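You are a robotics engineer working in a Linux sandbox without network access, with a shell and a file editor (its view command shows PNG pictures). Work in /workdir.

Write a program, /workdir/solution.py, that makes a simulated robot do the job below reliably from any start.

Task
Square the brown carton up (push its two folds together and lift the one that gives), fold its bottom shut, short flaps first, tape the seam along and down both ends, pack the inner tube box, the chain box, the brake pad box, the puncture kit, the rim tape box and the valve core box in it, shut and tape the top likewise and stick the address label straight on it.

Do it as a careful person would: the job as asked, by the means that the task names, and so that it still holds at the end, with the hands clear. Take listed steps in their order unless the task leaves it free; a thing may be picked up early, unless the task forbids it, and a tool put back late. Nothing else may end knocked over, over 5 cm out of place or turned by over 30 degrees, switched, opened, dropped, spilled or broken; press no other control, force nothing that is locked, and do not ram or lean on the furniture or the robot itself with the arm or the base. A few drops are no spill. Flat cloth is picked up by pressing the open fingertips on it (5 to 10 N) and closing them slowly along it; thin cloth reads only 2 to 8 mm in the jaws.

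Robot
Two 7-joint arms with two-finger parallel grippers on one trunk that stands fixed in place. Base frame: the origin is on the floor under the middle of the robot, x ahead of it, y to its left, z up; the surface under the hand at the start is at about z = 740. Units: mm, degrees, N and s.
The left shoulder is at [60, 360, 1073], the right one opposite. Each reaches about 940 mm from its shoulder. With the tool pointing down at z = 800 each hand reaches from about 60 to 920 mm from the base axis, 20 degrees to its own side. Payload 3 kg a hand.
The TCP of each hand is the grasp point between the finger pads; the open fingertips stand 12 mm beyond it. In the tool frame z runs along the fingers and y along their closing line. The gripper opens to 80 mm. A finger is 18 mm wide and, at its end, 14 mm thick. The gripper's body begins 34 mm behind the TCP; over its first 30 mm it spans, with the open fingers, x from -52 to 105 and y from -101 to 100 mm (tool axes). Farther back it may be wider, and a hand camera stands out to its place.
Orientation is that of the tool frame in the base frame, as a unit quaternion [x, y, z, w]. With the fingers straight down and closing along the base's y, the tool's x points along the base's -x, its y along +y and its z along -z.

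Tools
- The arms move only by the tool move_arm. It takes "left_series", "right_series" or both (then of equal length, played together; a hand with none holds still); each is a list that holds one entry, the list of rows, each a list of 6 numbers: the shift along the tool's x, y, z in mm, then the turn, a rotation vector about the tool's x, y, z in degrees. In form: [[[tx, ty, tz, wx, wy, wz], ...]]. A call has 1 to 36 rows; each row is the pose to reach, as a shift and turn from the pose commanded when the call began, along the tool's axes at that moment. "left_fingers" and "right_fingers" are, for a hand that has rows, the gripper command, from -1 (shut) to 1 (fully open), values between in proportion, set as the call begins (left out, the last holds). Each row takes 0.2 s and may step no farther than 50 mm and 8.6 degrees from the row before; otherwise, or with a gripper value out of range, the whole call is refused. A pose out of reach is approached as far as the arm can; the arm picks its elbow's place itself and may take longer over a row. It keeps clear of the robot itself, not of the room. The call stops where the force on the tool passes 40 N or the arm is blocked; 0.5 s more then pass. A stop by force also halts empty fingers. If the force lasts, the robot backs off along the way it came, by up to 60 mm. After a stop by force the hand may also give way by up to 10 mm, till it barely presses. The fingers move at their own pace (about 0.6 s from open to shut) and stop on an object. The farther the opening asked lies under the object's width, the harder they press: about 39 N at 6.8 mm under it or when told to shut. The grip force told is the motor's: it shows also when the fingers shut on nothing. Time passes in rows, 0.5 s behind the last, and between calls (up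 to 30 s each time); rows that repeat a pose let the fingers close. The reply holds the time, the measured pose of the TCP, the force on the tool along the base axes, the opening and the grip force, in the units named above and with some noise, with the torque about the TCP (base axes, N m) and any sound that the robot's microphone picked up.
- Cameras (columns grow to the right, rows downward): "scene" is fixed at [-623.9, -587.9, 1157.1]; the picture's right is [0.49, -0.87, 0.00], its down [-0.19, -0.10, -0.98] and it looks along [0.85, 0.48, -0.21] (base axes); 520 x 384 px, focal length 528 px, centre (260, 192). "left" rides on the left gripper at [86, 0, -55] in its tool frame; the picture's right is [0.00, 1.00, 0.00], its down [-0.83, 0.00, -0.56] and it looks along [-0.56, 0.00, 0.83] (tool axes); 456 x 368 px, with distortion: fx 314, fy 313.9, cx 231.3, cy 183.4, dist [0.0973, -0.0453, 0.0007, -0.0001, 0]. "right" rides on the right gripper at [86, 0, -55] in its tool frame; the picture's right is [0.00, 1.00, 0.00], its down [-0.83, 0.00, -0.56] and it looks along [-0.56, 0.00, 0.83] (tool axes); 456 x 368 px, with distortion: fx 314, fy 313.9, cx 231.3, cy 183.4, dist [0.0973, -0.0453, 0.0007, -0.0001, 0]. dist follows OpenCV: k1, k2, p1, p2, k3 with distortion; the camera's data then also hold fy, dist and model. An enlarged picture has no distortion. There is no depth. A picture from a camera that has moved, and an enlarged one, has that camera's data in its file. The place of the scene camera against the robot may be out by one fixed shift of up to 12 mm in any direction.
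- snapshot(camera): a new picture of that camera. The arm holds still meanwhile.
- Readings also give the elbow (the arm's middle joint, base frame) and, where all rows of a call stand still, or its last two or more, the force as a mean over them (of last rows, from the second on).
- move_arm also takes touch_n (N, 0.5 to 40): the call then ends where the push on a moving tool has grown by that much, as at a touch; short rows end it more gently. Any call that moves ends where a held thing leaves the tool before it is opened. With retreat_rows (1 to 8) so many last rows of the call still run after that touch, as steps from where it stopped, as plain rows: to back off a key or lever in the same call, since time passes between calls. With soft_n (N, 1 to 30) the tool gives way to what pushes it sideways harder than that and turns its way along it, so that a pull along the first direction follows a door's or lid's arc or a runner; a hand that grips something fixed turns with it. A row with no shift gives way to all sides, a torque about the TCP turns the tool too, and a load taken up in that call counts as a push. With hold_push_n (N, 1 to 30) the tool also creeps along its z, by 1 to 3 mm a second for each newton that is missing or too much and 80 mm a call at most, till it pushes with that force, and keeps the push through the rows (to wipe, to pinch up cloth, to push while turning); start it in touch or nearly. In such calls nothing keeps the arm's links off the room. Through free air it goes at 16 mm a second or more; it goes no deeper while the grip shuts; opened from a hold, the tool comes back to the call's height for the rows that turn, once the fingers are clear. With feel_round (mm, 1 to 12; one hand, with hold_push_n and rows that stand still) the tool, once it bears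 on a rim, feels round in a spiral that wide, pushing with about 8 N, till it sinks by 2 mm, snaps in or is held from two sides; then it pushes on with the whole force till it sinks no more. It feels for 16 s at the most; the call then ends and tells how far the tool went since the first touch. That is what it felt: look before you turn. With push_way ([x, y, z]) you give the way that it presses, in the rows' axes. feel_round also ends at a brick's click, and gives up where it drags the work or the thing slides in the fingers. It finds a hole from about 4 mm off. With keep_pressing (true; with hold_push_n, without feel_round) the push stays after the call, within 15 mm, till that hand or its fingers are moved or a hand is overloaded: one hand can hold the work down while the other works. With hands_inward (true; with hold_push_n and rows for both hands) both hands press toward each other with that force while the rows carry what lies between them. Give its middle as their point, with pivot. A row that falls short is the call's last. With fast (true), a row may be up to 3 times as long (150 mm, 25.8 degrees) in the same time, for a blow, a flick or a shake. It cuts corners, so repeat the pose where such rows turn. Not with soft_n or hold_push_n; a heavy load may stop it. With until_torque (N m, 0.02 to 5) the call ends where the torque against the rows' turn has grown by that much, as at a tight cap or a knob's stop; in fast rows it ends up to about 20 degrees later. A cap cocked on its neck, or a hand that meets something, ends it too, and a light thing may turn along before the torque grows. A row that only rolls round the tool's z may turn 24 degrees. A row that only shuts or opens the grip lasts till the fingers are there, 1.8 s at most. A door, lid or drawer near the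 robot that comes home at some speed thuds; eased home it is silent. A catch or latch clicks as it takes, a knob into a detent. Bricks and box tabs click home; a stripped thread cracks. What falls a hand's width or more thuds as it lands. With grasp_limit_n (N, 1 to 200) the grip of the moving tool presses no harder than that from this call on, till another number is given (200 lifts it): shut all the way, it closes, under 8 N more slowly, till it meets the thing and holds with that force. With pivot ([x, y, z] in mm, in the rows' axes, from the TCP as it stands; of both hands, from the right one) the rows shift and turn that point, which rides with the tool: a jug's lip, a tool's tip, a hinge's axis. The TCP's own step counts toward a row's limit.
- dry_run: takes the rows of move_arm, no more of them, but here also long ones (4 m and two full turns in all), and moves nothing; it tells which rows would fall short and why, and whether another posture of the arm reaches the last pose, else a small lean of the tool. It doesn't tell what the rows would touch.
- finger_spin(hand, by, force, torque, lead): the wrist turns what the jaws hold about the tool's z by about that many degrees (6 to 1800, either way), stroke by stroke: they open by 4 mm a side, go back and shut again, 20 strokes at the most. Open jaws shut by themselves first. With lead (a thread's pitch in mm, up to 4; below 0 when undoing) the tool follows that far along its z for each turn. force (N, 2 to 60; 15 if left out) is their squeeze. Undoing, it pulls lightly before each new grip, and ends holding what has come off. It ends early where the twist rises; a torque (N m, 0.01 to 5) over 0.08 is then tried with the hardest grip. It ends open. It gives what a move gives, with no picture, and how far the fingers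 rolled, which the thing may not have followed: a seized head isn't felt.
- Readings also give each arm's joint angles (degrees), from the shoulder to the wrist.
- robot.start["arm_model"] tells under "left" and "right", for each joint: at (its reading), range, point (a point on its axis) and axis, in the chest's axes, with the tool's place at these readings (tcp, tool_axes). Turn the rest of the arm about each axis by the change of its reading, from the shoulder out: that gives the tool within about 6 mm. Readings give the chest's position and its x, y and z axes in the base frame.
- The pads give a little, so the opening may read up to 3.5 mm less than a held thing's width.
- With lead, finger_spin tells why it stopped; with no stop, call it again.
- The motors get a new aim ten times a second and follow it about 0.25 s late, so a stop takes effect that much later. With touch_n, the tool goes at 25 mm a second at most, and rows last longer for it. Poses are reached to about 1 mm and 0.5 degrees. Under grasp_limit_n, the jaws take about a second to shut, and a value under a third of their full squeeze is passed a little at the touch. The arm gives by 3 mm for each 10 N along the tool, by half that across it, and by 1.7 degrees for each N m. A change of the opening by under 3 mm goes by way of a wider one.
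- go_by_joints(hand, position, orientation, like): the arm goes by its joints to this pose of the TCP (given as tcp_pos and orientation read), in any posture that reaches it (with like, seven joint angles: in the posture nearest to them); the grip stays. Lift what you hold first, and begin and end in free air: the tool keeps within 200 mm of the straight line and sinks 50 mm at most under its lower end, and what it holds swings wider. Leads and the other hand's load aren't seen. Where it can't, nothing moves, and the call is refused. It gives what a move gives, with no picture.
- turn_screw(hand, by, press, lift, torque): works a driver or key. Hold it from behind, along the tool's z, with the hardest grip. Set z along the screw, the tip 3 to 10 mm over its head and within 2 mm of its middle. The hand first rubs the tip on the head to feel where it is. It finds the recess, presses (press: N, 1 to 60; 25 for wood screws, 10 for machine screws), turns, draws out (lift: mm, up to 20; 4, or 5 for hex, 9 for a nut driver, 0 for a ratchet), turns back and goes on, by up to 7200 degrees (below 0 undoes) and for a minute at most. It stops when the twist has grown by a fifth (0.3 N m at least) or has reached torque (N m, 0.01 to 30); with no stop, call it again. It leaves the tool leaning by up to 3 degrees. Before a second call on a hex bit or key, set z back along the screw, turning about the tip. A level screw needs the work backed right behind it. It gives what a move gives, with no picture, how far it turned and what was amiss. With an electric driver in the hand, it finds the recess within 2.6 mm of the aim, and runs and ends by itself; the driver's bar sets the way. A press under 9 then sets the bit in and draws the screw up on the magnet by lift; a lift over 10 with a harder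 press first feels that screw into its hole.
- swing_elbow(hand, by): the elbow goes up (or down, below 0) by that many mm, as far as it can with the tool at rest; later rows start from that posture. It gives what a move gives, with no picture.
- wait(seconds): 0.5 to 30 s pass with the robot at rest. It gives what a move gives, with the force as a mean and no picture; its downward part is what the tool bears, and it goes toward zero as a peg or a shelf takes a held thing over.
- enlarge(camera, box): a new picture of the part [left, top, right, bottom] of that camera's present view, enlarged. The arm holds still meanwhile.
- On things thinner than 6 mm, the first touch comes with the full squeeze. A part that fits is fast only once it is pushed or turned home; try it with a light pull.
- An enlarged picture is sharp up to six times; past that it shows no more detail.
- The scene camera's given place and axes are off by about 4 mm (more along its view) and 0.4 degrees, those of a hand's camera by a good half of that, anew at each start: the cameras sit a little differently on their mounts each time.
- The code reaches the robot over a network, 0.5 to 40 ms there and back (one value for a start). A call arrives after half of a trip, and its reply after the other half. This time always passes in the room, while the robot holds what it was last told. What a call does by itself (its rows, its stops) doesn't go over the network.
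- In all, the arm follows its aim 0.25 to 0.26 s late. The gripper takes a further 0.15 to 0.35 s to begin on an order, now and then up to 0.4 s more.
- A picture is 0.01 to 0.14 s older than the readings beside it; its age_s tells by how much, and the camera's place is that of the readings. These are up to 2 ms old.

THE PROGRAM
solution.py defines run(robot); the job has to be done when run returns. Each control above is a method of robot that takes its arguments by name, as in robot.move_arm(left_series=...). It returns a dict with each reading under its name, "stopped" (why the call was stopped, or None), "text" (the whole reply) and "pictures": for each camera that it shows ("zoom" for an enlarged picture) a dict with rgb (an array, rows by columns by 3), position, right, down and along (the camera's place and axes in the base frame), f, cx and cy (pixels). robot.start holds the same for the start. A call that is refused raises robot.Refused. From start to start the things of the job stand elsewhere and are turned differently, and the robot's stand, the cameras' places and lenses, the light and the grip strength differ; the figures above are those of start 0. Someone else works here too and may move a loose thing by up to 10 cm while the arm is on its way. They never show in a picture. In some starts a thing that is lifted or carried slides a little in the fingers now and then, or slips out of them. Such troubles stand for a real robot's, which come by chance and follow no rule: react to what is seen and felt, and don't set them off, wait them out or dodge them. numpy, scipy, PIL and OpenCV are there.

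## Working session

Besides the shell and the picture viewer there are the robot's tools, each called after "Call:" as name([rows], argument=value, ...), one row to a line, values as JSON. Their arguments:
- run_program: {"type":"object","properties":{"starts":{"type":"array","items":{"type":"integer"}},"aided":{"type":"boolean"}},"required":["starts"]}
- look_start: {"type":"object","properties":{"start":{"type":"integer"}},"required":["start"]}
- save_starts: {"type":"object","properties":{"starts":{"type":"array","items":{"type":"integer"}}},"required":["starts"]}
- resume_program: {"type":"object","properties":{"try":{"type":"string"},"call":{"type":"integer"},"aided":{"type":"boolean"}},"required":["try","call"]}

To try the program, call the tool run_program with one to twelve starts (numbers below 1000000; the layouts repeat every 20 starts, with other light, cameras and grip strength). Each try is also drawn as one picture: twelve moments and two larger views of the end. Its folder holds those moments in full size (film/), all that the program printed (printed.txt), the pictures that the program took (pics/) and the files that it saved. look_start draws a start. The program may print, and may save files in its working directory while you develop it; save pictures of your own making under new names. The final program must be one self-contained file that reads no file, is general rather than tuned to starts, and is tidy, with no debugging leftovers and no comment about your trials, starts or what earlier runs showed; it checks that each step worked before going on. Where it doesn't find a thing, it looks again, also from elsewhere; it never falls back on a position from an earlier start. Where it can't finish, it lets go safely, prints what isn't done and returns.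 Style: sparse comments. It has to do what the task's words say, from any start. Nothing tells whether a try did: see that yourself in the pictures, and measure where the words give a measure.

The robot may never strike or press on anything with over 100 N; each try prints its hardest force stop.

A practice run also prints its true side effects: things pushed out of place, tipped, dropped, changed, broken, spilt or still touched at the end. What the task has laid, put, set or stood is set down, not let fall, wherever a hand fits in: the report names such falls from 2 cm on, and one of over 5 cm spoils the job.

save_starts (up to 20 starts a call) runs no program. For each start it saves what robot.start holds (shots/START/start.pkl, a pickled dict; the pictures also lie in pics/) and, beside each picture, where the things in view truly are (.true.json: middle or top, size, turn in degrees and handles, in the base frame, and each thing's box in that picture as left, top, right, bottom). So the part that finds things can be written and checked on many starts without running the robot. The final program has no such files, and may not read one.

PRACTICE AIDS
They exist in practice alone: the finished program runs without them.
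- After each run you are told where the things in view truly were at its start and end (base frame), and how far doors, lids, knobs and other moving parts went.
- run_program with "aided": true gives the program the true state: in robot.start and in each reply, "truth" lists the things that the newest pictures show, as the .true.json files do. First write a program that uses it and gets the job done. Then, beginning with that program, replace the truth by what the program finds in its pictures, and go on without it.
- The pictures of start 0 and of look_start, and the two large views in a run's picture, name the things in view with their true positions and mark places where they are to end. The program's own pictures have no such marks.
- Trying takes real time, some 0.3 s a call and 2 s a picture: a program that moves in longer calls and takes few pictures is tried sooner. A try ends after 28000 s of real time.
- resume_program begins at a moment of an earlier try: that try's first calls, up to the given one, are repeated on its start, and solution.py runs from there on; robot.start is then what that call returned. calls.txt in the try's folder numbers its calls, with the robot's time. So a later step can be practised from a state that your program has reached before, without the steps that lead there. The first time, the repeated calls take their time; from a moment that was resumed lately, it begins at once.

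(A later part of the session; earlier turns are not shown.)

```bash
cd /workdir; cat src/d_things.py src/e_poses.py
```

```text
# ---------------------------------------------------------------- the things of the job

GOODS = {  # size (long, wide, high) and hue, in the order of packing
    'puncture kit': ((75, 40, 22), 'green'),
    'rim tape box': ((50, 50, 24), 'yellow'),
    'valve core box': ((50, 34, 24), None),
    'brake pad box': ((78, 36, 30), 'red'),
    'inner tube box': ((115, 50, 42), 'blue'),
    'chain box': ((95, 55, 28), None),
}
LABEL_Z = TABLE + 75
RIM_BOTTOM_UP, RIM_UPRIGHT, LID = 177, 101, 104.5
HINGE = {'long': (Y, 75, 0, 76, 3.5), 'short': (X, 110, -4, 72, 1)}  # outward, offset, drop, length, face


def rigid(*parts, z=TABLE):
    return lambda p: [apply(spot(*p[:3], z), part) for part in parts]


# The flat carton's origin is the middle of its lower long wall; x runs toward the top flaps.
flat_model = rigid(np.vstack([block((-127, 127), (-259,), (4, 12)), block((-127, 127), (-42,), (12,))]),
                   block((-127, 127), (-108, 108), (0, 3.5)),
                   np.vstack([block((-122, 122), (108,), (3, 7)), block((-122, 122), (-40,), (12,))]))
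# The gun's origin is its roller; x runs from the handle toward it, and z from the side plate to the hub.
GUN_HANDLE, GUN_HUB = block((-294, -163), (19.5, 41), (-13, 13)), disc(-105, 57, 37, (24,))
GUN_ROLL, GUN_ROLLER = disc(-105, 57, 52.5, (-26, 24)), disc(0, 0, 13, (-30, 28))
GUN_PLATE = np.array([(x, y, -28) for x, y in ((-190, 15), (-190, 70), (-95, 60), (0, 10), (0, -10))], float)
GUN_HEAD = np.vstack([GUN_ROLL, GUN_ROLLER])
GUN_RESTS = (0, 0), (-6, 90), (0, 180)  # pitch and roll: on its plate, on its belly and on its hub
LABEL = block((-57, 57), (-38, 38), (0,))
leaflet_model = rigid(np.vstack([block((0,), (-210, 210), (0,)), block((80,), (-210, 210), (110,))]))


def gun_pose(p):
    """For p = (x, y, yaw, pitch, roll), with the head on the bench."""
    R = rot(Z, p[2]) @ rot(Y, p[3]) @ rot(X, p[4])
    return vec(*p[:2], TABLE - (GUN_HEAD @ R[2]).min()), R


def gun_model(p, parts=(GUN_HANDLE, GUN_HUB)):
    return [apply(gun_pose(p), part) for part in parts]


def box_model(size):
    return rigid(block((-size[0] / 2, size[0] / 2), (-size[1] / 2, size[1] / 2), (0, size[2])))


def box_score(hue):
    def score(view):
        other = [v for name, v in view.hues.items() if name != hue] + [view.card * (hue not in ('yellow', 'red'))]
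        return view.thing * (1 - cv2.medianBlur(np.max(other, 0), 5))
    return score


def red_score(view):
    return view.hues['red']


def flap_frame(kind, side, rim, a):
    """Hinge point, outward, along the flap and out of its outer face, for a flap folded inward by a."""
    axis, offset, drop = HINGE[kind][:3]
    out = side * axis
    return out * offset + (rim + drop) * Z, out, Z * cos(a) - out * sin(a), out * cos(a) + Z * sin(a)


FLAPS = (('short', 1), ('short', -1), ('long', 1), ('long', -1))


def carton_model(rim):
    """The standing carton for p = (x, y, yaw, shear, the four angles of its upper FLAPS); x runs along the seam."""
    def model(p):
        parts = [block((-113.5, 113.5), (-78.5, 78.5), (1, rim - 1))]
        for (kind, side), a in zip(FLAPS, p[4:]):
            hinge, out, along, face = flap_frame(kind, side, rim, a)
            half = 108 if kind == 'long' else 73
            parts.append(hinge + block((-half, half), (0, HINGE[kind][3]), (0, 3.5)) @ [skew(Z) @ out, along, face])
        shear = np.array([[1, 0, 0], [sin(p[3]), 1, 0], [0, 0, 1]])
        return [apply(spot(*p[:3]), part @ shear) for part in parts]
    return model


def tube_model(p):
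    """The squared carton lying on its long wall, for p = (x, y, yaw, shear)."""
    ends = [(s * 113.5 + z * sin(p[3]), z * cos(p[3])) for s in (1, -1) for z in (0, 157)]
    return [apply(spot(*p[:3]), [(x, y, z) for x in (-125, 125) for y, z in ends])]


def find_box(views, name, free, near=None, tumbled=False):
    """A box on the bench as (x, y, yaw, long, wide, high), among the places that `free` accepts, or None."""
    (a, b, c), hue = GOODS[name]
    best, radius = (0.6, None), 330 if near is None else 240
    for bias, size in ((1, (a, b, c)), (0.93, (a, c, b)), (0.87, (b, c, a)))[:3 if tumbled else 1]:
        model = box_model(size)
        for merit, p in find(views, box_score(hue), model, np.arange(0, 180, 12.), near, radius, 9, 3):
            if hue:
                inside = [(v.hues[hue], v.mask(model(p)) * v.valid > 0) for v in views]
                merit *= 0.72 + 0.28 * ramp(max(h[m].sum() / max(m.sum(), 300) for h, m in inside), 0, 0.3)
            if merit * bias > best[0] and free(p):
                best = merit * bias, vec(*p, *size)
    return best[1]


def colours_inside(view, carton):
    """By hue, how many pixels of goods show in the open carton."""
    inside = view.mask([apply(carton, block((-110, 110), (-75, 75), (0, 40)))]) * view.valid
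    return {hue: ((view.hues[hue] if hue else box_score(None)(view)) * inside).sum() for _, hue in GOODS.values()}


def find_flat(views, near=None):
    """The place of the flat carton; the slit between its upper flaps tells the two ends apart."""
    merit, p = find(views, lambda v: v.card, flat_model, np.arange(0, 180, 6.), near)[0]
    turned = vec(*apply(spot(*p), (0, -150, 0))[:2], p[2] - 180)

    def slit(q):
        lines = [[v.values(v.light, apply(spot(*q), block((-110, -90, -70, 70, 90, 110), (y,), (12,))))
                  for y in range(-47, -32)] for v in views]
        return min([np.ptp([np.mean(s) for s in line]) * -1 for line in lines if min(map(len, line)) > 2] + [0])
    p, share = fit([(v, v.card, flat_model) for v in views], min(p, turned, key=slit), (9, 9, 5), (6, 4, 3))
    return p if min(merit, share) > 0.45 else None


def find_sheared(views, model, near):
    """The place and shear at which the model of a carton with yielding corners matches best."""
    merit, yaws = 0, near[2] + np.arange(-24, 25, 6.)
    for shear in (0, 12, -12, 24, -24):
        more, q = find(views, lambda v: v.card, lambda q: model((*q, shear)), yaws, near, 130)[0]
        if more > merit + 0.1 or not shear:
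            merit, p = more, vec(*q, shear)
        if merit > 0.7:
            break
    return p


def find_tube(views, near):
    """The place and shear of the squared carton lying on its side, or None."""
    p, share = fit([(v, v.card, tube_model) for v in views], find_sheared(views, tube_model, near), (15, 15, 10, 15))
    return p if share > 0.5 else None


def find_carton(views, rim, near, flaps):
    """The standing carton's p for carton_model, or None; a flap that does not show keeps its given angle."""
    model = carton_model(rim)
    p = vec(*find_sheared(views, lambda q: model((*q, *flaps)), near), *flaps)
    sights = [(v, v.card, model) for v in views]
    gains = [(v, (v.card - 0.5) * v.valid) for v in views]

    def cover(q):
        return sum(gain[v.mask(model(q)) > 0].sum() for v, gain in gains)

    def refine(q):
        for _ in range(2):
            for k, expected in enumerate(flaps, 4):
                trials = [np.r_[q[:k], a, q[k + 1:]] for a in (expected, *range(-90, 91, 9))]
                q = max(trials, key=lambda trial: cover(trial) - 3 * abs(trial[k] - expected))
            q, share = fit(sights, q, (15, 15, 10, 4, 10, 10, 10, 10), (10, 7, 5, 4, 3, 3))
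        return q, share
    guesses = [p] if np.linalg.norm(p[:2] - near[:2]) < 8 else [p, vec(*near, 0, *flaps)]
    p, share = max(map(refine, guesses), key=lambda pair: cover(pair[0]))
    return p if share > 0.5 else None


def find_gun(views, near=None):
    """The gun's p for gun_pose, or None; it is taken to lie flat unless leaning matches clearly better."""
    def match(tilt):
        merit, p = find(views, red_score, lambda q: gun_model((*q, tilt, -tilt)), np.arange(-180, 180, 6.),
                        near, 400 if near is None else 260)[0]
        return merit, vec(*p, tilt, -tilt)
    merit, p = match(0)
    if merit < 0.8 and near is not None:
        sights = [(v, red_score(v), gun_model) for v in views]
        fits = [fit(sights, match(tilt)[1], (20, 20, 10, 10, 10), (24, 16, 10, 7, 5, 4, 3, 3)) for tilt in (8, 16, 24)]
        q, share = max(fits, key=lambda pair: pair[1])
        if share > max(merit + 0.1, 0.6) and np.hypot(*q[3:]) > 5 and q[3] > 0:
            return q
    return p if merit > 0.5 else None


def find_tumbled_gun(views, near, edge):
    """The gun's p for gun_pose in whichever way it has come to rest on the bench, or None."""
    def handle(p):
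        return gun_model((*p, *rest), [np.minimum(GUN_HANDLE, (-203, 99, 99)) if rest[1] == 180 else GUN_HANDLE])

    def whole(p):
        return gun_model((*p, *rest), [GUN_HANDLE, GUN_ROLL, GUN_ROLLER, GUN_PLATE])
    sights = [sight for v in views for sight in ((v, red_score(v), handle), (v, v.thing, whole))]
    best = 0.45, None
    for rest, yaws in itertools.product(GUN_RESTS, np.arange(-180, 180, 6.).reshape(3, -1)):
        merit, p = find(views, red_score, handle, yaws, near, 450)[0]
        if merit > 0.6 and apply(spot(*p), -90 * X)[0] > edge:
            p, share = fit(sights, p, (15, 15, 10))
            if share > best[0]:
                best = share, vec(*p, *rest)
    return best[1]


def handle_edge(view, tool):
    """A point, in the tool's frame, on the upper edge of the held gun's handle; its width tells its distance."""
    points, middle = [], int(view.K[0, 2])
    for row in range(170, 231, 5):
        red = view.hues['red'][row] > 0.5
        a, b = middle - np.argmin(red[middle::-1]), middle + np.argmin(red[middle:])
        ray = view.axes @ np.linalg.solve(view.K, ((a + b) / 2, row, 1))
        points.append(view.eye + ray * view.K[0, 0] * 22 / max(b - a - 1, 1))
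    return apply(inv(tool), np.median(points, 0))


def find_label(views, near=None, z=LABEL_Z):
    radius = 330 if near is None else 100
    merit, p = find(views, lambda v: v.white, rigid(LABEL, z=z), np.arange(-90, 90, 8.), near, radius, count=2)[0]
    return vec(*p[:2], wrap(p[2], 180)) if merit > 0.6 else None


def find_leaflet(views, near):
    """The place of the foot of the slanting leaflet behind the work, or None."""
    hits = [search(v, (v.thing + v.grey) / 2, leaflet_model, near, np.arange(-25, 26, 5.), 200, 25)[0] for v in views]
    fits = [fit([(v, v.thing, leaflet_model) for v in views], (x, y, yaw + turn), (40, 60, 10), (24, 18, 12, 8, 5))
            for contrast, x, y, yaw in sorted(hits)[-3:] for turn in (-7, 0, 7) if contrast > 0.15]
    p, share = max(fits, key=lambda pair: pair[1], default=(None, 0))
    return p if share > 0.3 else None


def find_edge(views):
    """How far ahead the bench begins."""
    xs, begins = np.arange(100., 600, 2), []
    for view in views:
        mat = (1 - view.thing) * view.valid
        for y in view.eye[1] + np.arange(-150, 151, 30):
            line = sample(mat, view.project(block(xs, (y,), (TABLE,)))[None])[0] > 0.7
            runs = np.flatnonzero(np.convolve(line, np.ones(8), 'valid') == 8)
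            begins += list(xs[runs[:1]])
    return np.percentile(begins, 20)


def tape_contrast(views, carton, rim):
    """How much more orange than the card the middle is, at the worst place on the seam and the two ends."""
    def contrast(view, xs, zs):
        parts = [view.values(view.red - view.blue, apply(carton, block(xs, ys, zs)))
                 for ys in ((7, 10), (-7, -10), (-50, -42, 42, 50))]
        plus, minus, card = (np.median(part) if len(part) else np.inf for part in parts)
        return min(plus, minus) - card if max(plus, minus) < np.inf else 0
    tops = [max(contrast(view, (x - 4, x, x + 4), (rim + 3.5,)) for view in views) for x in range(-90, 91, 30)]
    ends = [contrast(view, (side * 113.5,), rim - vec(25, 28, 31)) for view, side in zip(views, (1, -1))]
    return min(tops + ends)


# ---------------------------------------------------------------- hand poses in the carton's frame
# side is 1 for the left hand and -1 for the right one; press is how far the aim lies inside the card.

CREASE = -110 * Y  # the edge on which the carton stays while it is opened
LOWERING = [(140, 36, 1), (130, 30, 1), (120, 23, 1), (110, 15, 1), (101, 8, 1)]
TUBE_STANDING = vec(0, 78.5, 126.5), rot(Z, -90) @ rot(Y, 90)
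TUBE_GRIP, END_GRIP = 104, 100
GUN_PITCH = 8  # slanting pads hold the handle over a greater length
GUN_GRIP = vec(-168, 33, 1), lean(-X, GUN_PITCH)
GUN_POINTS = apply(inv(GUN_GRIP), GUN_HEAD)
GUN_WEIGHT, GUN_MIDDLE = 4.2 * Z, vec(52, 19, 0)
PARKED = {'left': (vec(430, 400, 1080), DOWN), 'right': (vec(430, -400, 1080), DOWN)}
LABEL_GRIP_SEED = -34, 8, 2, 161, 80, 56, -31
PACKING = {  # place of the box's underside, roll and pitch there, pitch and offset of the grasp
    'puncture kit': ((-52, -32, 8), 18, 8, -4, 24),
    'rim tape box': ((-56, 36, 8), 22, 16, 18, -12),
    'valve core box': ((49, 39, 8), 20, 16, 18, -12),
    'brake pad box': ((50, -31, 8), 18, 8, 2, 25),
    'inner tube box': ((3, 0, 4), 0, 8, 8, 0),
    'chain box': ((3, 0, 46), 0, 4, 4, 0),
}


def on_flat(side, press):
    return rest(lean(side * Y, 5), -40, 40, vec(0, side * 110 - 75, 8 - press), Z)


def on_fold(side, x, twist, opening, tip, press, dz=0):
    """On a fold of the flat carton, opened by `opening`, its lower long wall tipped up by `tip`."""
    if side > 0:
        p = CREASE + (x, 220 * cos(tip) + 3.5 * sin(min(opening, 90)) - press, 2.5 + 220 * sin(tip) + dz)
        return touch(p, lean(Y, np.clip(opening - tip - 48, 0, 70)), (-9, 0, 12))
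    p = CREASE + (x, press - 150 * cos(opening - tip), 4.4 + 150 * sin(opening - tip) + dz)
    twist *= np.interp(opening, (25, 60), (1, 0))
    return touch(p, rot(X, 9 + tip) @ rot(Z, twist) @ DOWN, (-9 * np.clip(twist / 5, -1, 1), -40, 12))


def opening_steps(press=7):
    """The opening, tip and press for on_fold, from flat to well past square."""
    return [(a, np.interp(a, (35, 60, 80, 100, 130), (0, 17, 28, 35, 42)),
             np.interp(a, (11, 25, 60, 90), (press, press / 2, 2, 1)))
            for a in (4, 6, 8, 11, 14, 17, *range(20, 131, 5), 134)]


def underside(opening, tip):
    """Points on the two lower walls of the opening carton."""
    folds = 220 * vec(0, cos(tip), sin(tip)), 150 * vec(0, -cos(opening - tip), sin(opening - tip))
    return np.array([CREASE + x * X + k * fold for x in np.linspace(-127, 127, 12)
                     for k in np.linspace(0, 1, 10) for fold in folds])


def sliding(flat, tube, opening):
    """The carton's frame while it is opened and slides on its crease to the place `tube`."""
    return between(flat, tube, np.interp(opening, (10, 50, 130), (0, 0.12, 1)), CREASE)


def on_tube(side, press, rolls):
    return touch(vec(0, side * (113.5 - press), TUBE_GRIP), rot(Y, rolls[side < 0]) @ lean(side * Y, 48), (-9, 0, 12))


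def on_end(side, press, height, tilt):
    edge = -9 if tilt < 90 else 9
    return touch(vec(side * (113.5 - press), 0, height - edge), lean(side * X, tilt), (edge, 0, 12))


def on_short(side, rim, a, off=0, away=0):
    """One finger on the outer face of a short flap that is folded inward by a."""
    hinge, out, along, face = flap_frame('short', side, rim, a)
    tilt = np.interp(a, (130, 170), (15, 5))
    R = frame(-Z * cos(tilt) - out * sin(tilt), Y)
    if a < 0:
        return touch(hinge + 72 * along + (1 + off) * face + away * out, R, (0, -side * 58, -10))
    p = hinge + np.interp(a, (0, 30, 110, 150), (50, 42, 42, 33)) * along + (1 + off) * face + away * out
    return rest(R, -side * 40, -side * 54, p, face)


def on_long(side, rim, a, off=0, away=0):
    """Both fingers on the outer face of a long flap that is folded inward by a; the right hand leans to make room."""
    hinge, out, along, face = flap_frame('long', side, rim, a)
    tilt = 12 if side > 0 else np.interp(a, (0, 60), (28, 42))
    if a < -tilt:
        return touch(hinge + 76 * along + (3.5 + off) * face + away * out, lean(out, tilt), (-9, 0, -18))
    return rest(lean(out, tilt), -30, 30, hinge + 45 * along + (3.5 + off) * face + away * out, face)


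def in_flap(side, kind, a, off=0):
    """Both fingers on the inner face of a top flap that is bent outward by a."""
    hinge, out, along, face = flap_frame(kind, side, RIM_UPRIGHT, -a)
    p = hinge + (HINGE[kind][3] - 20) * along - off * face
    return rest(lean(out, np.interp(a, (0, 40), (27, 15))), -27, 27, p, -face)


def on_shorts(dz):
    return rest(lean(Y, 8), -40, 40, vec(0, 48, RIM_UPRIGHT - 0.5 + dz), Z)


def on_seam(rim, dz):
    return touch(vec(-60, 0, rim + 3.5 + dz), lean(X, 0))


def beside_seam(rim, dz):
    return rest(lean(Y, 45), -30, 30, vec(20, 58, rim + 3.5 + dz), Z)


def taping(rim, x, z, tilt, grip=GUN_GRIP):
    """The hand that holds the gun's roller at x along the seam and z over the rim, its handle tilted ahead."""
    ahead, behind = X * sin(tilt) - Z * cos(tilt), X * cos(tilt) + Z * sin(tilt)
    return mul((vec(x, 0, rim + z), np.column_stack([ahead, behind, np.cross(ahead, behind)])), grip)


def gun_ready(rim):
    return shift(taping(rim, 150, 68, 0), -70 * Y)


def on_tail(p, a):
    """The hand at the end of the handle of a gun that lies on either side and is raised by a on its head."""
    head, ahead = mul(spot(*p[:3]), (13 * X, rot(Y, a))), heading(p[2])
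    R = rot(ahead, np.interp(a, (0, 20), (-8, 0))) @ rot(head[1][:, 1], np.interp(a, (0, 65, 90), (0, -38, 0)))
    return apply(head, (-288, 30 * cos(p[4]), 32)), R @ lean(-cos(p[4]) * ahead, 0)


def on_roll(place, a):
    """The hand on the roll of a gun that stands on its belly and is tipped by a toward its plate."""
    return mul(mul(place, (30 * Y, rot(X, -a))), (vec(-110, -30, 98), DOWN))


def on_label(p, slant, curl=52):
    """The fingers at the label's free end, coming from its right side at a slant, the end bent up by `curl`."""
    along = vec(-cos(curl), 0, sin(curl))
    return touch(vec(*p), frame(Y * cos(slant) - along * sin(slant), Y + along))


def box_grasp(name, size, more_pitch=0):
    pitch, offset = PACKING[name][3:]
    offset = np.clip(offset, 12 - size[0] / 2, size[0] / 2 - 12)
    return touch(vec(0, offset, size[2] / 2 - 12), lean(Y, -pitch - more_pitch))


def box_release(name, size):
    """The hand that sets a box down in the carton, tilted so that the hand's body stays over the opening."""
    (x, y, z), roll, pitch = PACKING[name][:3]
    grasp = box_grasp(name, size)
    R = rot(Y, -roll * np.sign(x)) @ lean(Y, -pitch) @ grasp[1].T
    return mul((vec(x, y, z + np.abs(R[2]) @ (size[1], size[0], size[2]) / 2), R), grasp)


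def flipping(start, end, k):
    """The carton's pose and the hands' tilt when the share k of the turn from bottom up to upright is done."""
    level = between(start, end, k)
    R = level[1] @ rot(X, 180 * k)
    return (level[0] + 190 * Z - R[:, 2] * END_GRIP, R), np.interp(k, (0, 0.35, 0.7, 1), (54, 90, 90, 116))


def both(pose, *cases):
    """The poses of the left and of the right hand for each case."""
    return [[pose(side, *case) for case in cases] for side in (1, -1)]


def joined(*works):
    return [sum(poses, []) for poses in zip(*works)]


def carried(hands, *cartons):
    return [[mul(carton, pose) for carton in cartons for pose in poses] for poses in hands]


class Roller:
    """Guides the tape gun's roller over the carton by feel. Places and forces are (x, z), as in `taping`."""

    def __init__(self, bot, carton, rim, droop):
        self.bot, self.carton, self.rim = bot, carton, rim
        self.grip = GUN_GRIP[0], lean(-X, GUN_PITCH + droop)
        self.at, self.tilt, self.push, self.normal, self.feeds = vec(0, 0), 0, vec(0, 0), 0, False
        self.width, self.pried = bot.gap('right'), 0

    def go(self, x, z, tilt, step=6, turn=7.5):
        bot, self.at, self.tilt = self.bot, vec(x, z), tilt
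        bot.move(right=mul(self.carton, taping(self.rim, x, z, tilt, self.grip)), step=step, turn=turn, hold=1)
        self.feeds |= bot.heard('rip')
        self.pried = bot.gap('right') - self.width
        axes = mul(bot.pose('right'), inv(self.grip))[1]
        ahead = (bot.force('right') + GUN_WEIGHT) @ axes[:, 0]
        # Across the handle, the torque tells the force better than the force reading does.
        torque = 1000 * vec(*bot.reply['right_torque']) + np.cross(axes @ GUN_MIDDLE, GUN_WEIGHT)
        behind = (GUN_GRIP[0][1] * ahead - torque @ axes[:, 2]) / GUN_GRIP[0][0]
        self.push = (axes @ (ahead, behind, 0) @ self.carton[1])[::2]

    def advance(self, length, want, tilt=None, **pace):
        """One step along the surface, pressing more or less so that the push nears `want`."""
        out = vec(cos(self.normal), sin(self.normal))
        give = 0.3 + cos(self.normal - self.tilt) ** 2
        if self.feeds and self.pried > 0.6 and self.normal != 90:
            want = min(want, 4)
        back = (self.push @ out - want) * give
        if self.push @ out > 2:
            back = max(back, 5 * (self.pried - 1.3))
        x, z = self.at + length * vec(-out[1], out[0]) + np.clip(back, -3, 6) * out
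        self.go(x, z, self.tilt if tilt is None else tilt, **pace)
        if self.pried > 5:
            raise Failed('the roller is caught')

    def presses(self, force, pried):
        """Whether the roller pushes that hard, or as hard as the grip allows."""
        return self.push @ heading(self.normal)[:2] > force or self.pried > pried

    def follow(self, normals, length, want, until):
        """Rolls on over a surface whose normal lies between the two angles."""
        for _ in range(20):
            if until(*self.at):
                return
            turn = wrap(bearing(self.push) + 8 - self.normal) if np.linalg.norm(self.push) > 1.5 else 30
            self.normal = np.clip(self.normal + np.clip(turn, -40, 30), *normals)
            self.advance(length, want)
        raise Failed('the roller does not follow the carton')
```

```bash
cd /workdir; cat src/c_vision.py; cat dev/b.py; cat tmp/g1.py; cat tmp/sw.py; ls runs 2>/dev/null | tail -5; ls
```

```text
# ---------------------------------------------------------------- vision

CAMERA_AT = vec(86, 0, -55)
CAMERA_ALONG = unit(vec(-0.5614, 0, 0.8275))
MAT_TINT = vec(-0.12, -0.11)
CARD_TINT = vec(0.31, -0.18)


def camera_pose(target, side, tilt, distance):
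    """The hand pose that looks at `target` from the direction `side`, `tilt` off the vertical."""
    along = -Z * cos(tilt) - side * sin(tilt)
    down = Z * -sin(tilt) + side * cos(tilt)
    world = np.column_stack([np.cross(-down, along), -down, along])
    R = world @ np.column_stack([Y, np.cross(CAMERA_ALONG, Y), CAMERA_ALONG]).T
    return target - along * distance - R @ CAMERA_AT, R


def ramp(v, low, high):
    return np.clip((v - low) / (high - low), 0, 1).astype(np.float32)


def fill(shape, outlines):
    mask = np.zeros(shape, np.uint8)
    for points in outlines:
        points = np.round(np.clip(points, -2e4, 2e4) * 16).astype(np.int32)
        cv2.fillConvexPoly(mask, cv2.convexHull(points), 1, shift=4)
    return mask


def sample(image, uv, border=0.0):
    uv = np.clip(uv, -9999, 9999).astype(np.float32)
    return cv2.remap(image, uv[..., 0], uv[..., 1], cv2.INTER_LINEAR,
                     borderMode=cv2.BORDER_CONSTANT, borderValue=border)


class View:
    """A picture without distortion, with its colours taken relative to the bench mat."""

    def __init__(self, picture, tool, gap, hidden=()):
        self.K = np.array([[picture['f'], 0, picture['cx']],
                           [0, picture.get('fy', picture['f']), picture['cy']], [0, 0, 1]])
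        self.eye = vec(*picture['position'])
        self.axes = np.column_stack([picture['right'], picture['down'], picture['along']])
        dist = vec(*picture.get('dist', [0] * 5))
        self.rgb = cv2.undistort(np.ascontiguousarray(picture['rgb']), self.K, dist)
        self.shape = self.rgb.shape[:2]
        fingers = [apply(tool, block((-14, 13), (s * (gap / 2 - 2), s * (gap / 2 + 24)), (-34, 14)))
                   for s in (1, -1)]
        inside = cv2.undistort(np.full(self.shape, 255, np.uint8), self.K, dist) > 250
        self.valid = (inside & (self.mask(fingers + list(hidden)) == 0)).astype(np.float32)

        log = np.log(cv2.GaussianBlur(self.rgb.astype(np.float32), (0, 0), 0.7) + 6)
        tint = log[..., [0, 2]] - log[..., 1:2]
        light = log.mean(2)
        grey = self.mask([apply(tool, block((-4, 8), (s * (gap / 2 + 4), s * (gap / 2 + 12)), (-25, 6)))
                          for s in (1, -1)])
        mat = np.median(tint[grey > 0], 0) + MAT_TINT
        for radius in (0.09, 0.07, 0.05, 0.05):
            is_mat = (np.linalg.norm(tint - mat, axis=2) < radius) & (self.valid > 0)
            if is_mat.sum() > 2000:
                mat = np.median(tint[is_mat], 0)
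        tint[np.median(self.rgb, 2) > 247] = mat - MAT_TINT
        self.red, self.blue = np.moveaxis((tint - mat).astype(np.float32), 2, 0)
        light -= np.median(light[is_mat] if is_mat.any() else light)
        weight = is_mat.astype(np.float32)
        self.light = light - cv2.blur(light * weight, (91, 91)) / (cv2.blur(weight, (91, 91)) + 0.02)

    def project(self, points):
        q = (points - self.eye) @ self.axes
        return q[..., :2] / np.maximum(q[..., 2:], 5) * self.K.diagonal()[:2] + self.K[:2, 2]

    def mask(self, parts):
        return fill(self.shape, [self.project(p) for p in parts
                                 if ((p - self.eye) @ self.axes[:, 2]).min() > 5])

    def onto(self, points, z):
        """Where the rays through these points meet the level z."""
        d = points - self.eye
        return self.eye + d * (z - self.eye[2]) / np.minimum(d[..., 2:], -1)

    def values(self, image, points):
        """The image's values at those of the points that are in sight."""
        uv = self.project(np.asarray(points, float))[None]
        return sample(image, uv)[sample(self.valid, uv) > 0.99]

    def hues(self):
        r, b = self.red, self.blue
        return {'blue': ramp(b - r, 0.1, 0.25) * ramp(b, 0.1, 0.2),
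                'red': ramp(r + b, 0.3, 0.45) * ramp(r - b, 0.15, 0.3),
                'green': ramp(-r, 0.05, 0.12) * ramp(-b, 0.03, 0.08),
                'yellow': ramp(-b - r, 0.1, 0.25) * ramp(r, 0.05, 0.12)}

    def card(self):
        along = (self.red * CARD_TINT[0] + self.blue * CARD_TINT[1]) / (CARD_TINT @ CARD_TINT)
        across = np.abs(self.red * CARD_TINT[1] - self.blue * CARD_TINT[0]) / np.linalg.norm(CARD_TINT)
        return ramp(along, 0.25, 0.8) * ramp(across / np.maximum(along, 1), 0.22, 0.14)

    def thing(self):
        return np.maximum(ramp(np.hypot(self.red, self.blue), 0.05, 0.13), ramp(self.light, 0.25, 0.4))

    def grey(self):
        return ramp(np.hypot(self.red + MAT_TINT[0], self.blue + MAT_TINT[1]), 0.13, 0.07)

    def white(self):
        return self.grey * ramp(self.light, 0.15, 0.4)


def search(view, score, model, guess, yaws, radius, ring=14, count=1):
    """The best places (contrast, x, y, yaw) for the outline of model((x, y, yaw)) near a guess."""
    parts = model((*guess, yaws[0]))
    z = np.mean([p[:, 2].mean() for p in parts])
    extent = min(np.linalg.norm(view.onto(np.vstack(parts), z)[:, :2] - guess, axis=1).max(), 500)
    step = np.clip(extent / 25, 3.5, 8)
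    half = int((extent + 2 * ring) / step)
    n = half + int(radius / step)
    a, b = np.meshgrid(*[np.arange(-n, n + 1) * step] * 2)
    uv = view.project(np.dstack([a + guess[0], b + guess[1], np.full_like(a, z)]))
    plan = sample((score - 0.5) * view.valid, uv)
    kernel = cv2.getStructuringElement(cv2.MORPH_ELLIPSE, (2 * round(ring / step) + 1,) * 2)
    maps = []
    for yaw in yaws:
        outlines = [(view.onto(p, z)[:, :2] - guess) / step + half for p in model((*guess, yaw))]
        inner = fill((2 * half + 1,) * 2, outlines).astype(np.float32)
        outer = cv2.dilate(inner, kernel) - inner
        maps.append(cv2.matchTemplate(plan, inner / inner.sum() - outer / outer.sum(), cv2.TM_CCORR))
    best, which = np.max(maps, 0), np.argmax(maps, 0)
    found = []
    for _ in range(count):
        i, j = np.unravel_index(best.argmax(), best.shape)
        found.append((best[i, j], guess[0] + (j - n + half) * step, guess[1] + (i - n + half) * step,
                      yaws[which[i, j]]))
        best[max(i - 11, 0):i + 12, max(j - 11, 0):j + 12] = -1
    return found


def outline_points(view, parts):
    """Points on the outline of convex parts, as (corner, next corner, share, pixel, outward normal)."""
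    uv = view.project(np.vstack(parts))
    first, second, share, start = [], [], [], 0
    for part in parts:
        hull = start + cv2.convexHull(uv[start:start + len(part)].astype(np.float32), returnPoints=False).ravel()
        for a, b in zip(hull, np.roll(hull, -1)):
            n = int(min(np.linalg.norm(uv[b] - uv[a]) / 4 + 0.3, 150))
            first += [a] * n
            second += [b] * n
            share += [(k + 0.5) / n for k in range(n)]
        start += len(part)
    first, second, share = np.array(first, int), np.array(second, int), np.array(share)[:, None]
    edge = uv[second] - uv[first]
    normal = edge[:, ::-1] * (1, -1) / np.linalg.norm(edge, axis=1, keepdims=True)
    pixel = uv[first] + share * edge
    covered = view.mask(parts).astype(np.float32)
    keep = np.ones(len(pixel), bool)
    for d in (-3, 2, 5) if len(pixel) else ():
        probe = (pixel + d * normal)[None]
        keep &= (sample(view.valid, probe)[0] > 0.99) & ((d < 0) | (sample(covered, probe)[0] < 0.5))
    return first[keep], second[keep], share[keep], pixel[keep], normal[keep]


def fit(sights, guess, spread, reaches=(14, 10, 7, 5, 4, 3, 3)):
    """Moves the outline of model(p) onto the score's edges, for each (view, score, model) in sights.

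    Returns p and the share of the visible outline that lies on an edge.
    The outline may swell evenly, by blur and, from close by, by an error in the camera's place."""
    p, swell = np.array(guess, float), 0
    distance = min(np.linalg.norm(view.eye - model(p)[0].mean(0)) for view, _, model in sights)
    prior = 1 / np.square([*spread, max(0.7, (300 / distance) ** 2 / 2)])
    nudges = np.diag(np.minimum(spread, 5) / 5)
    for reach in reaches:
        offsets = np.arange(-reach - 2.75, reach + 3, 0.5)
        where = offsets[6:-5] - 0.25
        shapes, J, gaps, strength = {}, [], [], []
        for view, score, model in sights:
            if model not in shapes:
                shapes[model] = model(p), np.array([np.vstack(model(p + e)) for e in nudges])
            parts, nudged = shapes[model]
            first, second, share, pixel, normal = outline_points(view, parts)
            if not len(pixel):
                continue
            line = pixel[:, None] + (offsets[:, None] + swell) * normal[:, None]
            total = np.pad(np.cumsum(sample(score, line), 1), ((0, 0), (1, 0)))
            drop = (2 * total[:, 6:-6] - total[:, :-12] - total[:, 12:]) / 6
            drop *= sample(view.valid, line)[:, 11:] > 0.99
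            k = np.argmax(drop * (1 - 0.35 * (where / reach) ** 2), 1)
            gaps.append(where[k])
            strength.append(drop[np.arange(len(k)), k])
            moved = (view.project(nudged) - view.project(np.vstack(parts))) / nudges.diagonal()[:, None, None]
            J.append(((moved[:, first] * (1 - share) + moved[:, second] * share) * normal).sum(2).T)
        if not J:
            return p, 0.0
        gaps, strength = np.concatenate(gaps), np.concatenate(strength)
        J = np.column_stack([np.vstack(J), np.ones(len(gaps))])
        move, pull = np.zeros(len(prior)), prior * np.append(guess - p, 0.7 - swell)
        for scale in (reach, reach / 2, reach / 3):
            w = 0.2 * ramp(strength, 0.2, 0.5) / (1 + ((gaps - J @ move) / scale) ** 2) ** 2
            move = np.linalg.solve(J.T @ (J * w[:, None]) + np.diag(prior), J.T @ (w * gaps) + pull)
        p, swell = p + move[:-1], swell + move[-1]
    return p, np.sum((np.abs(gaps - J @ move) < 2.5) & (strength > 0.3)) / max(len(gaps), 25)


def find(views, scorer, model, yaws, near=None, radius=330, ring=14, count=1):
    """Candidates (merit, (x, y, yaw)) for a rigid thing, near a place or anywhere in the views."""
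    sights = [(view, scorer(view), model) for view in views]
    rough = []
    for view, score, _ in sights:
        guess = view.onto(view.eye + view.axes[:, 2], TABLE)[:2] if near is None else vec(*near[:2])
        rough += [(*hit, view, score) for hit in search(view, score, model, guess, yaws, radius, ring, count)]
    found = []
    for _, x, y, _, view, score in sorted(rough, key=lambda hit: -hit[0])[:2 * count + 1]:
        contrast, *p = search(view, score, model, vec(x, y), yaws, 30, ring)[0]
        p, share = fit(sights, p, (15, 15, 10), (8, 6, 4, 3, 3))
        found.append((share * min(1, contrast / 0.55), p))
    return sorted(found, key=lambda hit: -hit[0])

"""b.py [final] [last=N] [v=N] [from=TRY:STEP] [x=file]"""
import sys,glob,base64,pickle
o=dict((a.split('=')+[''])[:2] for a in sys.argv[1:])
src=''.join(open(f).read() for f in sorted(glob.glob('/workdir/src/[a-z]_*.py')))
if 'final' not in o:
    res=''
    if 'from' in o:
        t,i=o['from'].split(':'); d=glob.glob('/workdir/runs/%s*'%t); assert len(d)==1,d
        raw=open('%s/ck%02d.pkl'%(d[0],int(i)),'rb').read(); res=base64.b64encode(raw).decode(); print('try',d[0].split('/')[-1],'call',pickle.loads(raw)['n'])
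    src+='\nRESUME=%r\nLAST=%s\nVERBOSE=%s\n'%(res,o.get('last',99),o.get('v',1))+open('/workdir/dev/wrap.py').read()
    if 'x' in o: src+=open(o['x']).read()
open('/workdir/solution.py','w').write(src); compile(src,'s','exec')
exec(open('/workdir/tmp/ck.py').read())
import glob,time,sys
fs=['083_start118/v206_gun','084_start116/v038_scanflipped','086_start116/v038_scanflipped','086_start116/v076_scanback']+['083_start%d/v010_flat'%k for k in (101,112,116)]
f0=fit; S=[]
def fit(s,*a):
    r=f0(s,*a)
    if len(a)==2: L=sys._getframe(1).f_locals; S.append('%d:%d/%d/%d'%(L['rest'][1],r[0][2],100*L['merit'],100*r[1]))
    return r
for f in fs:
    vs=views('/workdir/runs/%s.pkl'%f); j=loadck('083'+f.split('/')[0][3:],6); near=j.gun; S.clear()
    t0=time.time(); r=find_tumbled_gun(vs,near,j.edge)
    print(f,len(vs),*S,r,'%.1fs'%(time.time()-t0))
exec(open('/workdir/tmp/ck.py').read())
import glob,os
runs=sorted(os.path.basename(d) for d in glob.glob('/workdir/runs/09[01]_*'))
seen=set(); ims=[]
for r in runs:
    lay=int(r.split('start')[1])%20
    if lay in seen: continue
    seen.add(lay)
    j=loadck(r,6); g=j.gun
    grasp=shift(j.gun_grasp(g),4*gun_pose(g)[1][:,0])
    head = mul(spot(*g[:3]), (16 * X, np.eye(3)))
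    start=(grasp[0]+300*Z, head[1]@rot(Y,55)@GUN_GRIP[1])
    j.bot.aim['right']=start; got=[]
    j.bot.move=lambda right:got.append(right)
    j.swing_gun(mul(j.carton,gun_ready(j.rim)))
    im=np.full((330,400,3),255,np.uint8)
    P=lambda p:np.round(np.c_[(500-np.atleast_2d(p)[:,1])*0.38,(1000-np.atleast_2d(p)[:,0])*0.38]).astype(np.int32)
    cv2.line(im,tuple(P([j.edge,600])[0]),tuple(P([j.edge,-600])[0]),(0,0,0))
    for (c,R),h,rad in j.solids(carton=True):
        cv2.polylines(im,[cv2.convexHull(P(c+block(*[(-a-rad*(i<2),a+rad*(i<2)) for i,a in enumerate(h)])@R.T))],True,(90,90,90))
    zs=[]
    for k,p in enumerate(got[0]):
        G=mul(p,inv(GUN_GRIP)); a,b,c=apply(G,[(0,0,0),(-116,52,0),(-295,30,0)]); zs.append(a[2]-TABLE)
        if k%2==0: cv2.polylines(im,[P(np.array([a,b,c]))],False,(255,160,160)); 
        cv2.circle(im,tuple(P(b)[0]),2,(0,0,255),-1)
    cv2.putText(im,'%s z %d %d %d'%(r[9:],zs[0],max(zs),zs[-1]),(3,320),0,0.45,(0,0,0))
    ims.append(im)
ims+=[ims[0]*0]*(-len(ims)%5)
cv2.imwrite('/workdir/tmp/m.png',np.vstack([np.hstack(ims[i:i+5]) for i in range(0,len(ims),5)]))
093_start439
093_start440
093_start443
093_start450
093_start452
dev
pics
runs
shots
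solution.py
src
start0
tmp
```

```bash
cd /workdir; cp -r src tmp/src_093; ls runs/093_start452 | head -80; cut -c1-190 runs/093_start452/printed.txt | awk 'NR>=60' | head -330
```

```text
calls.txt
ck00.pkl
ck01.pkl
ck02.pkl
ck03.pkl
ck04.pkl
ck05.pkl
ck06.pkl
end_left.png
end_right.png
end_scene.png
film
film.png
log.txt
pics
printed.txt
solution.py
v010_flat.pkl
v010_flat.png
v013_flat.pkl
v013_flat.png
v024_flat.pkl
v024_flat.png
v028_hover.pkl
v028_hover.png
v041_tube.pkl
v041_tube.png
v056_carton.pkl
v056_carton.png
v063_carton.pkl
v063_carton.png
v074_carton.pkl
v074_carton.png
v082_carton.pkl
v082_carton.png
v088_gun.pkl
v088_gun.png
v090_gun.pkl
v090_gun.png
v116_carton.pkl
v116_carton.png
v122_gun.pkl
v122_gun.png
v125_gun.pkl
v125_gun.png
v128_gun.pkl
v128_gun.png
v130_gun.pkl
v130_gun.png
v140_carton.pkl
v140_carton.png
v146_gun.pkl
v146_gun.png
v148_gun.pkl
v148_gun.png
v150_gun.pkl
v150_gun.png
v152_gun.pkl
v152_gun.png
v161_gun.pkl
v161_gun.png
v163_gun.pkl
v163_gun.png
v242_carton.pkl
v242_carton.png
v250_carton.pkl
v250_carton.png
v256_gun.pkl
v256_gun.png
v258_gun.pkl
v258_gun.png
v270_carton.pkl
v270_carton.png
v276_gun.pkl
v276_gun.png
v278_gun.pkl
v278_gun.png
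v359_ends.pkl
v359_ends.png
v359_endspose.pkl
```

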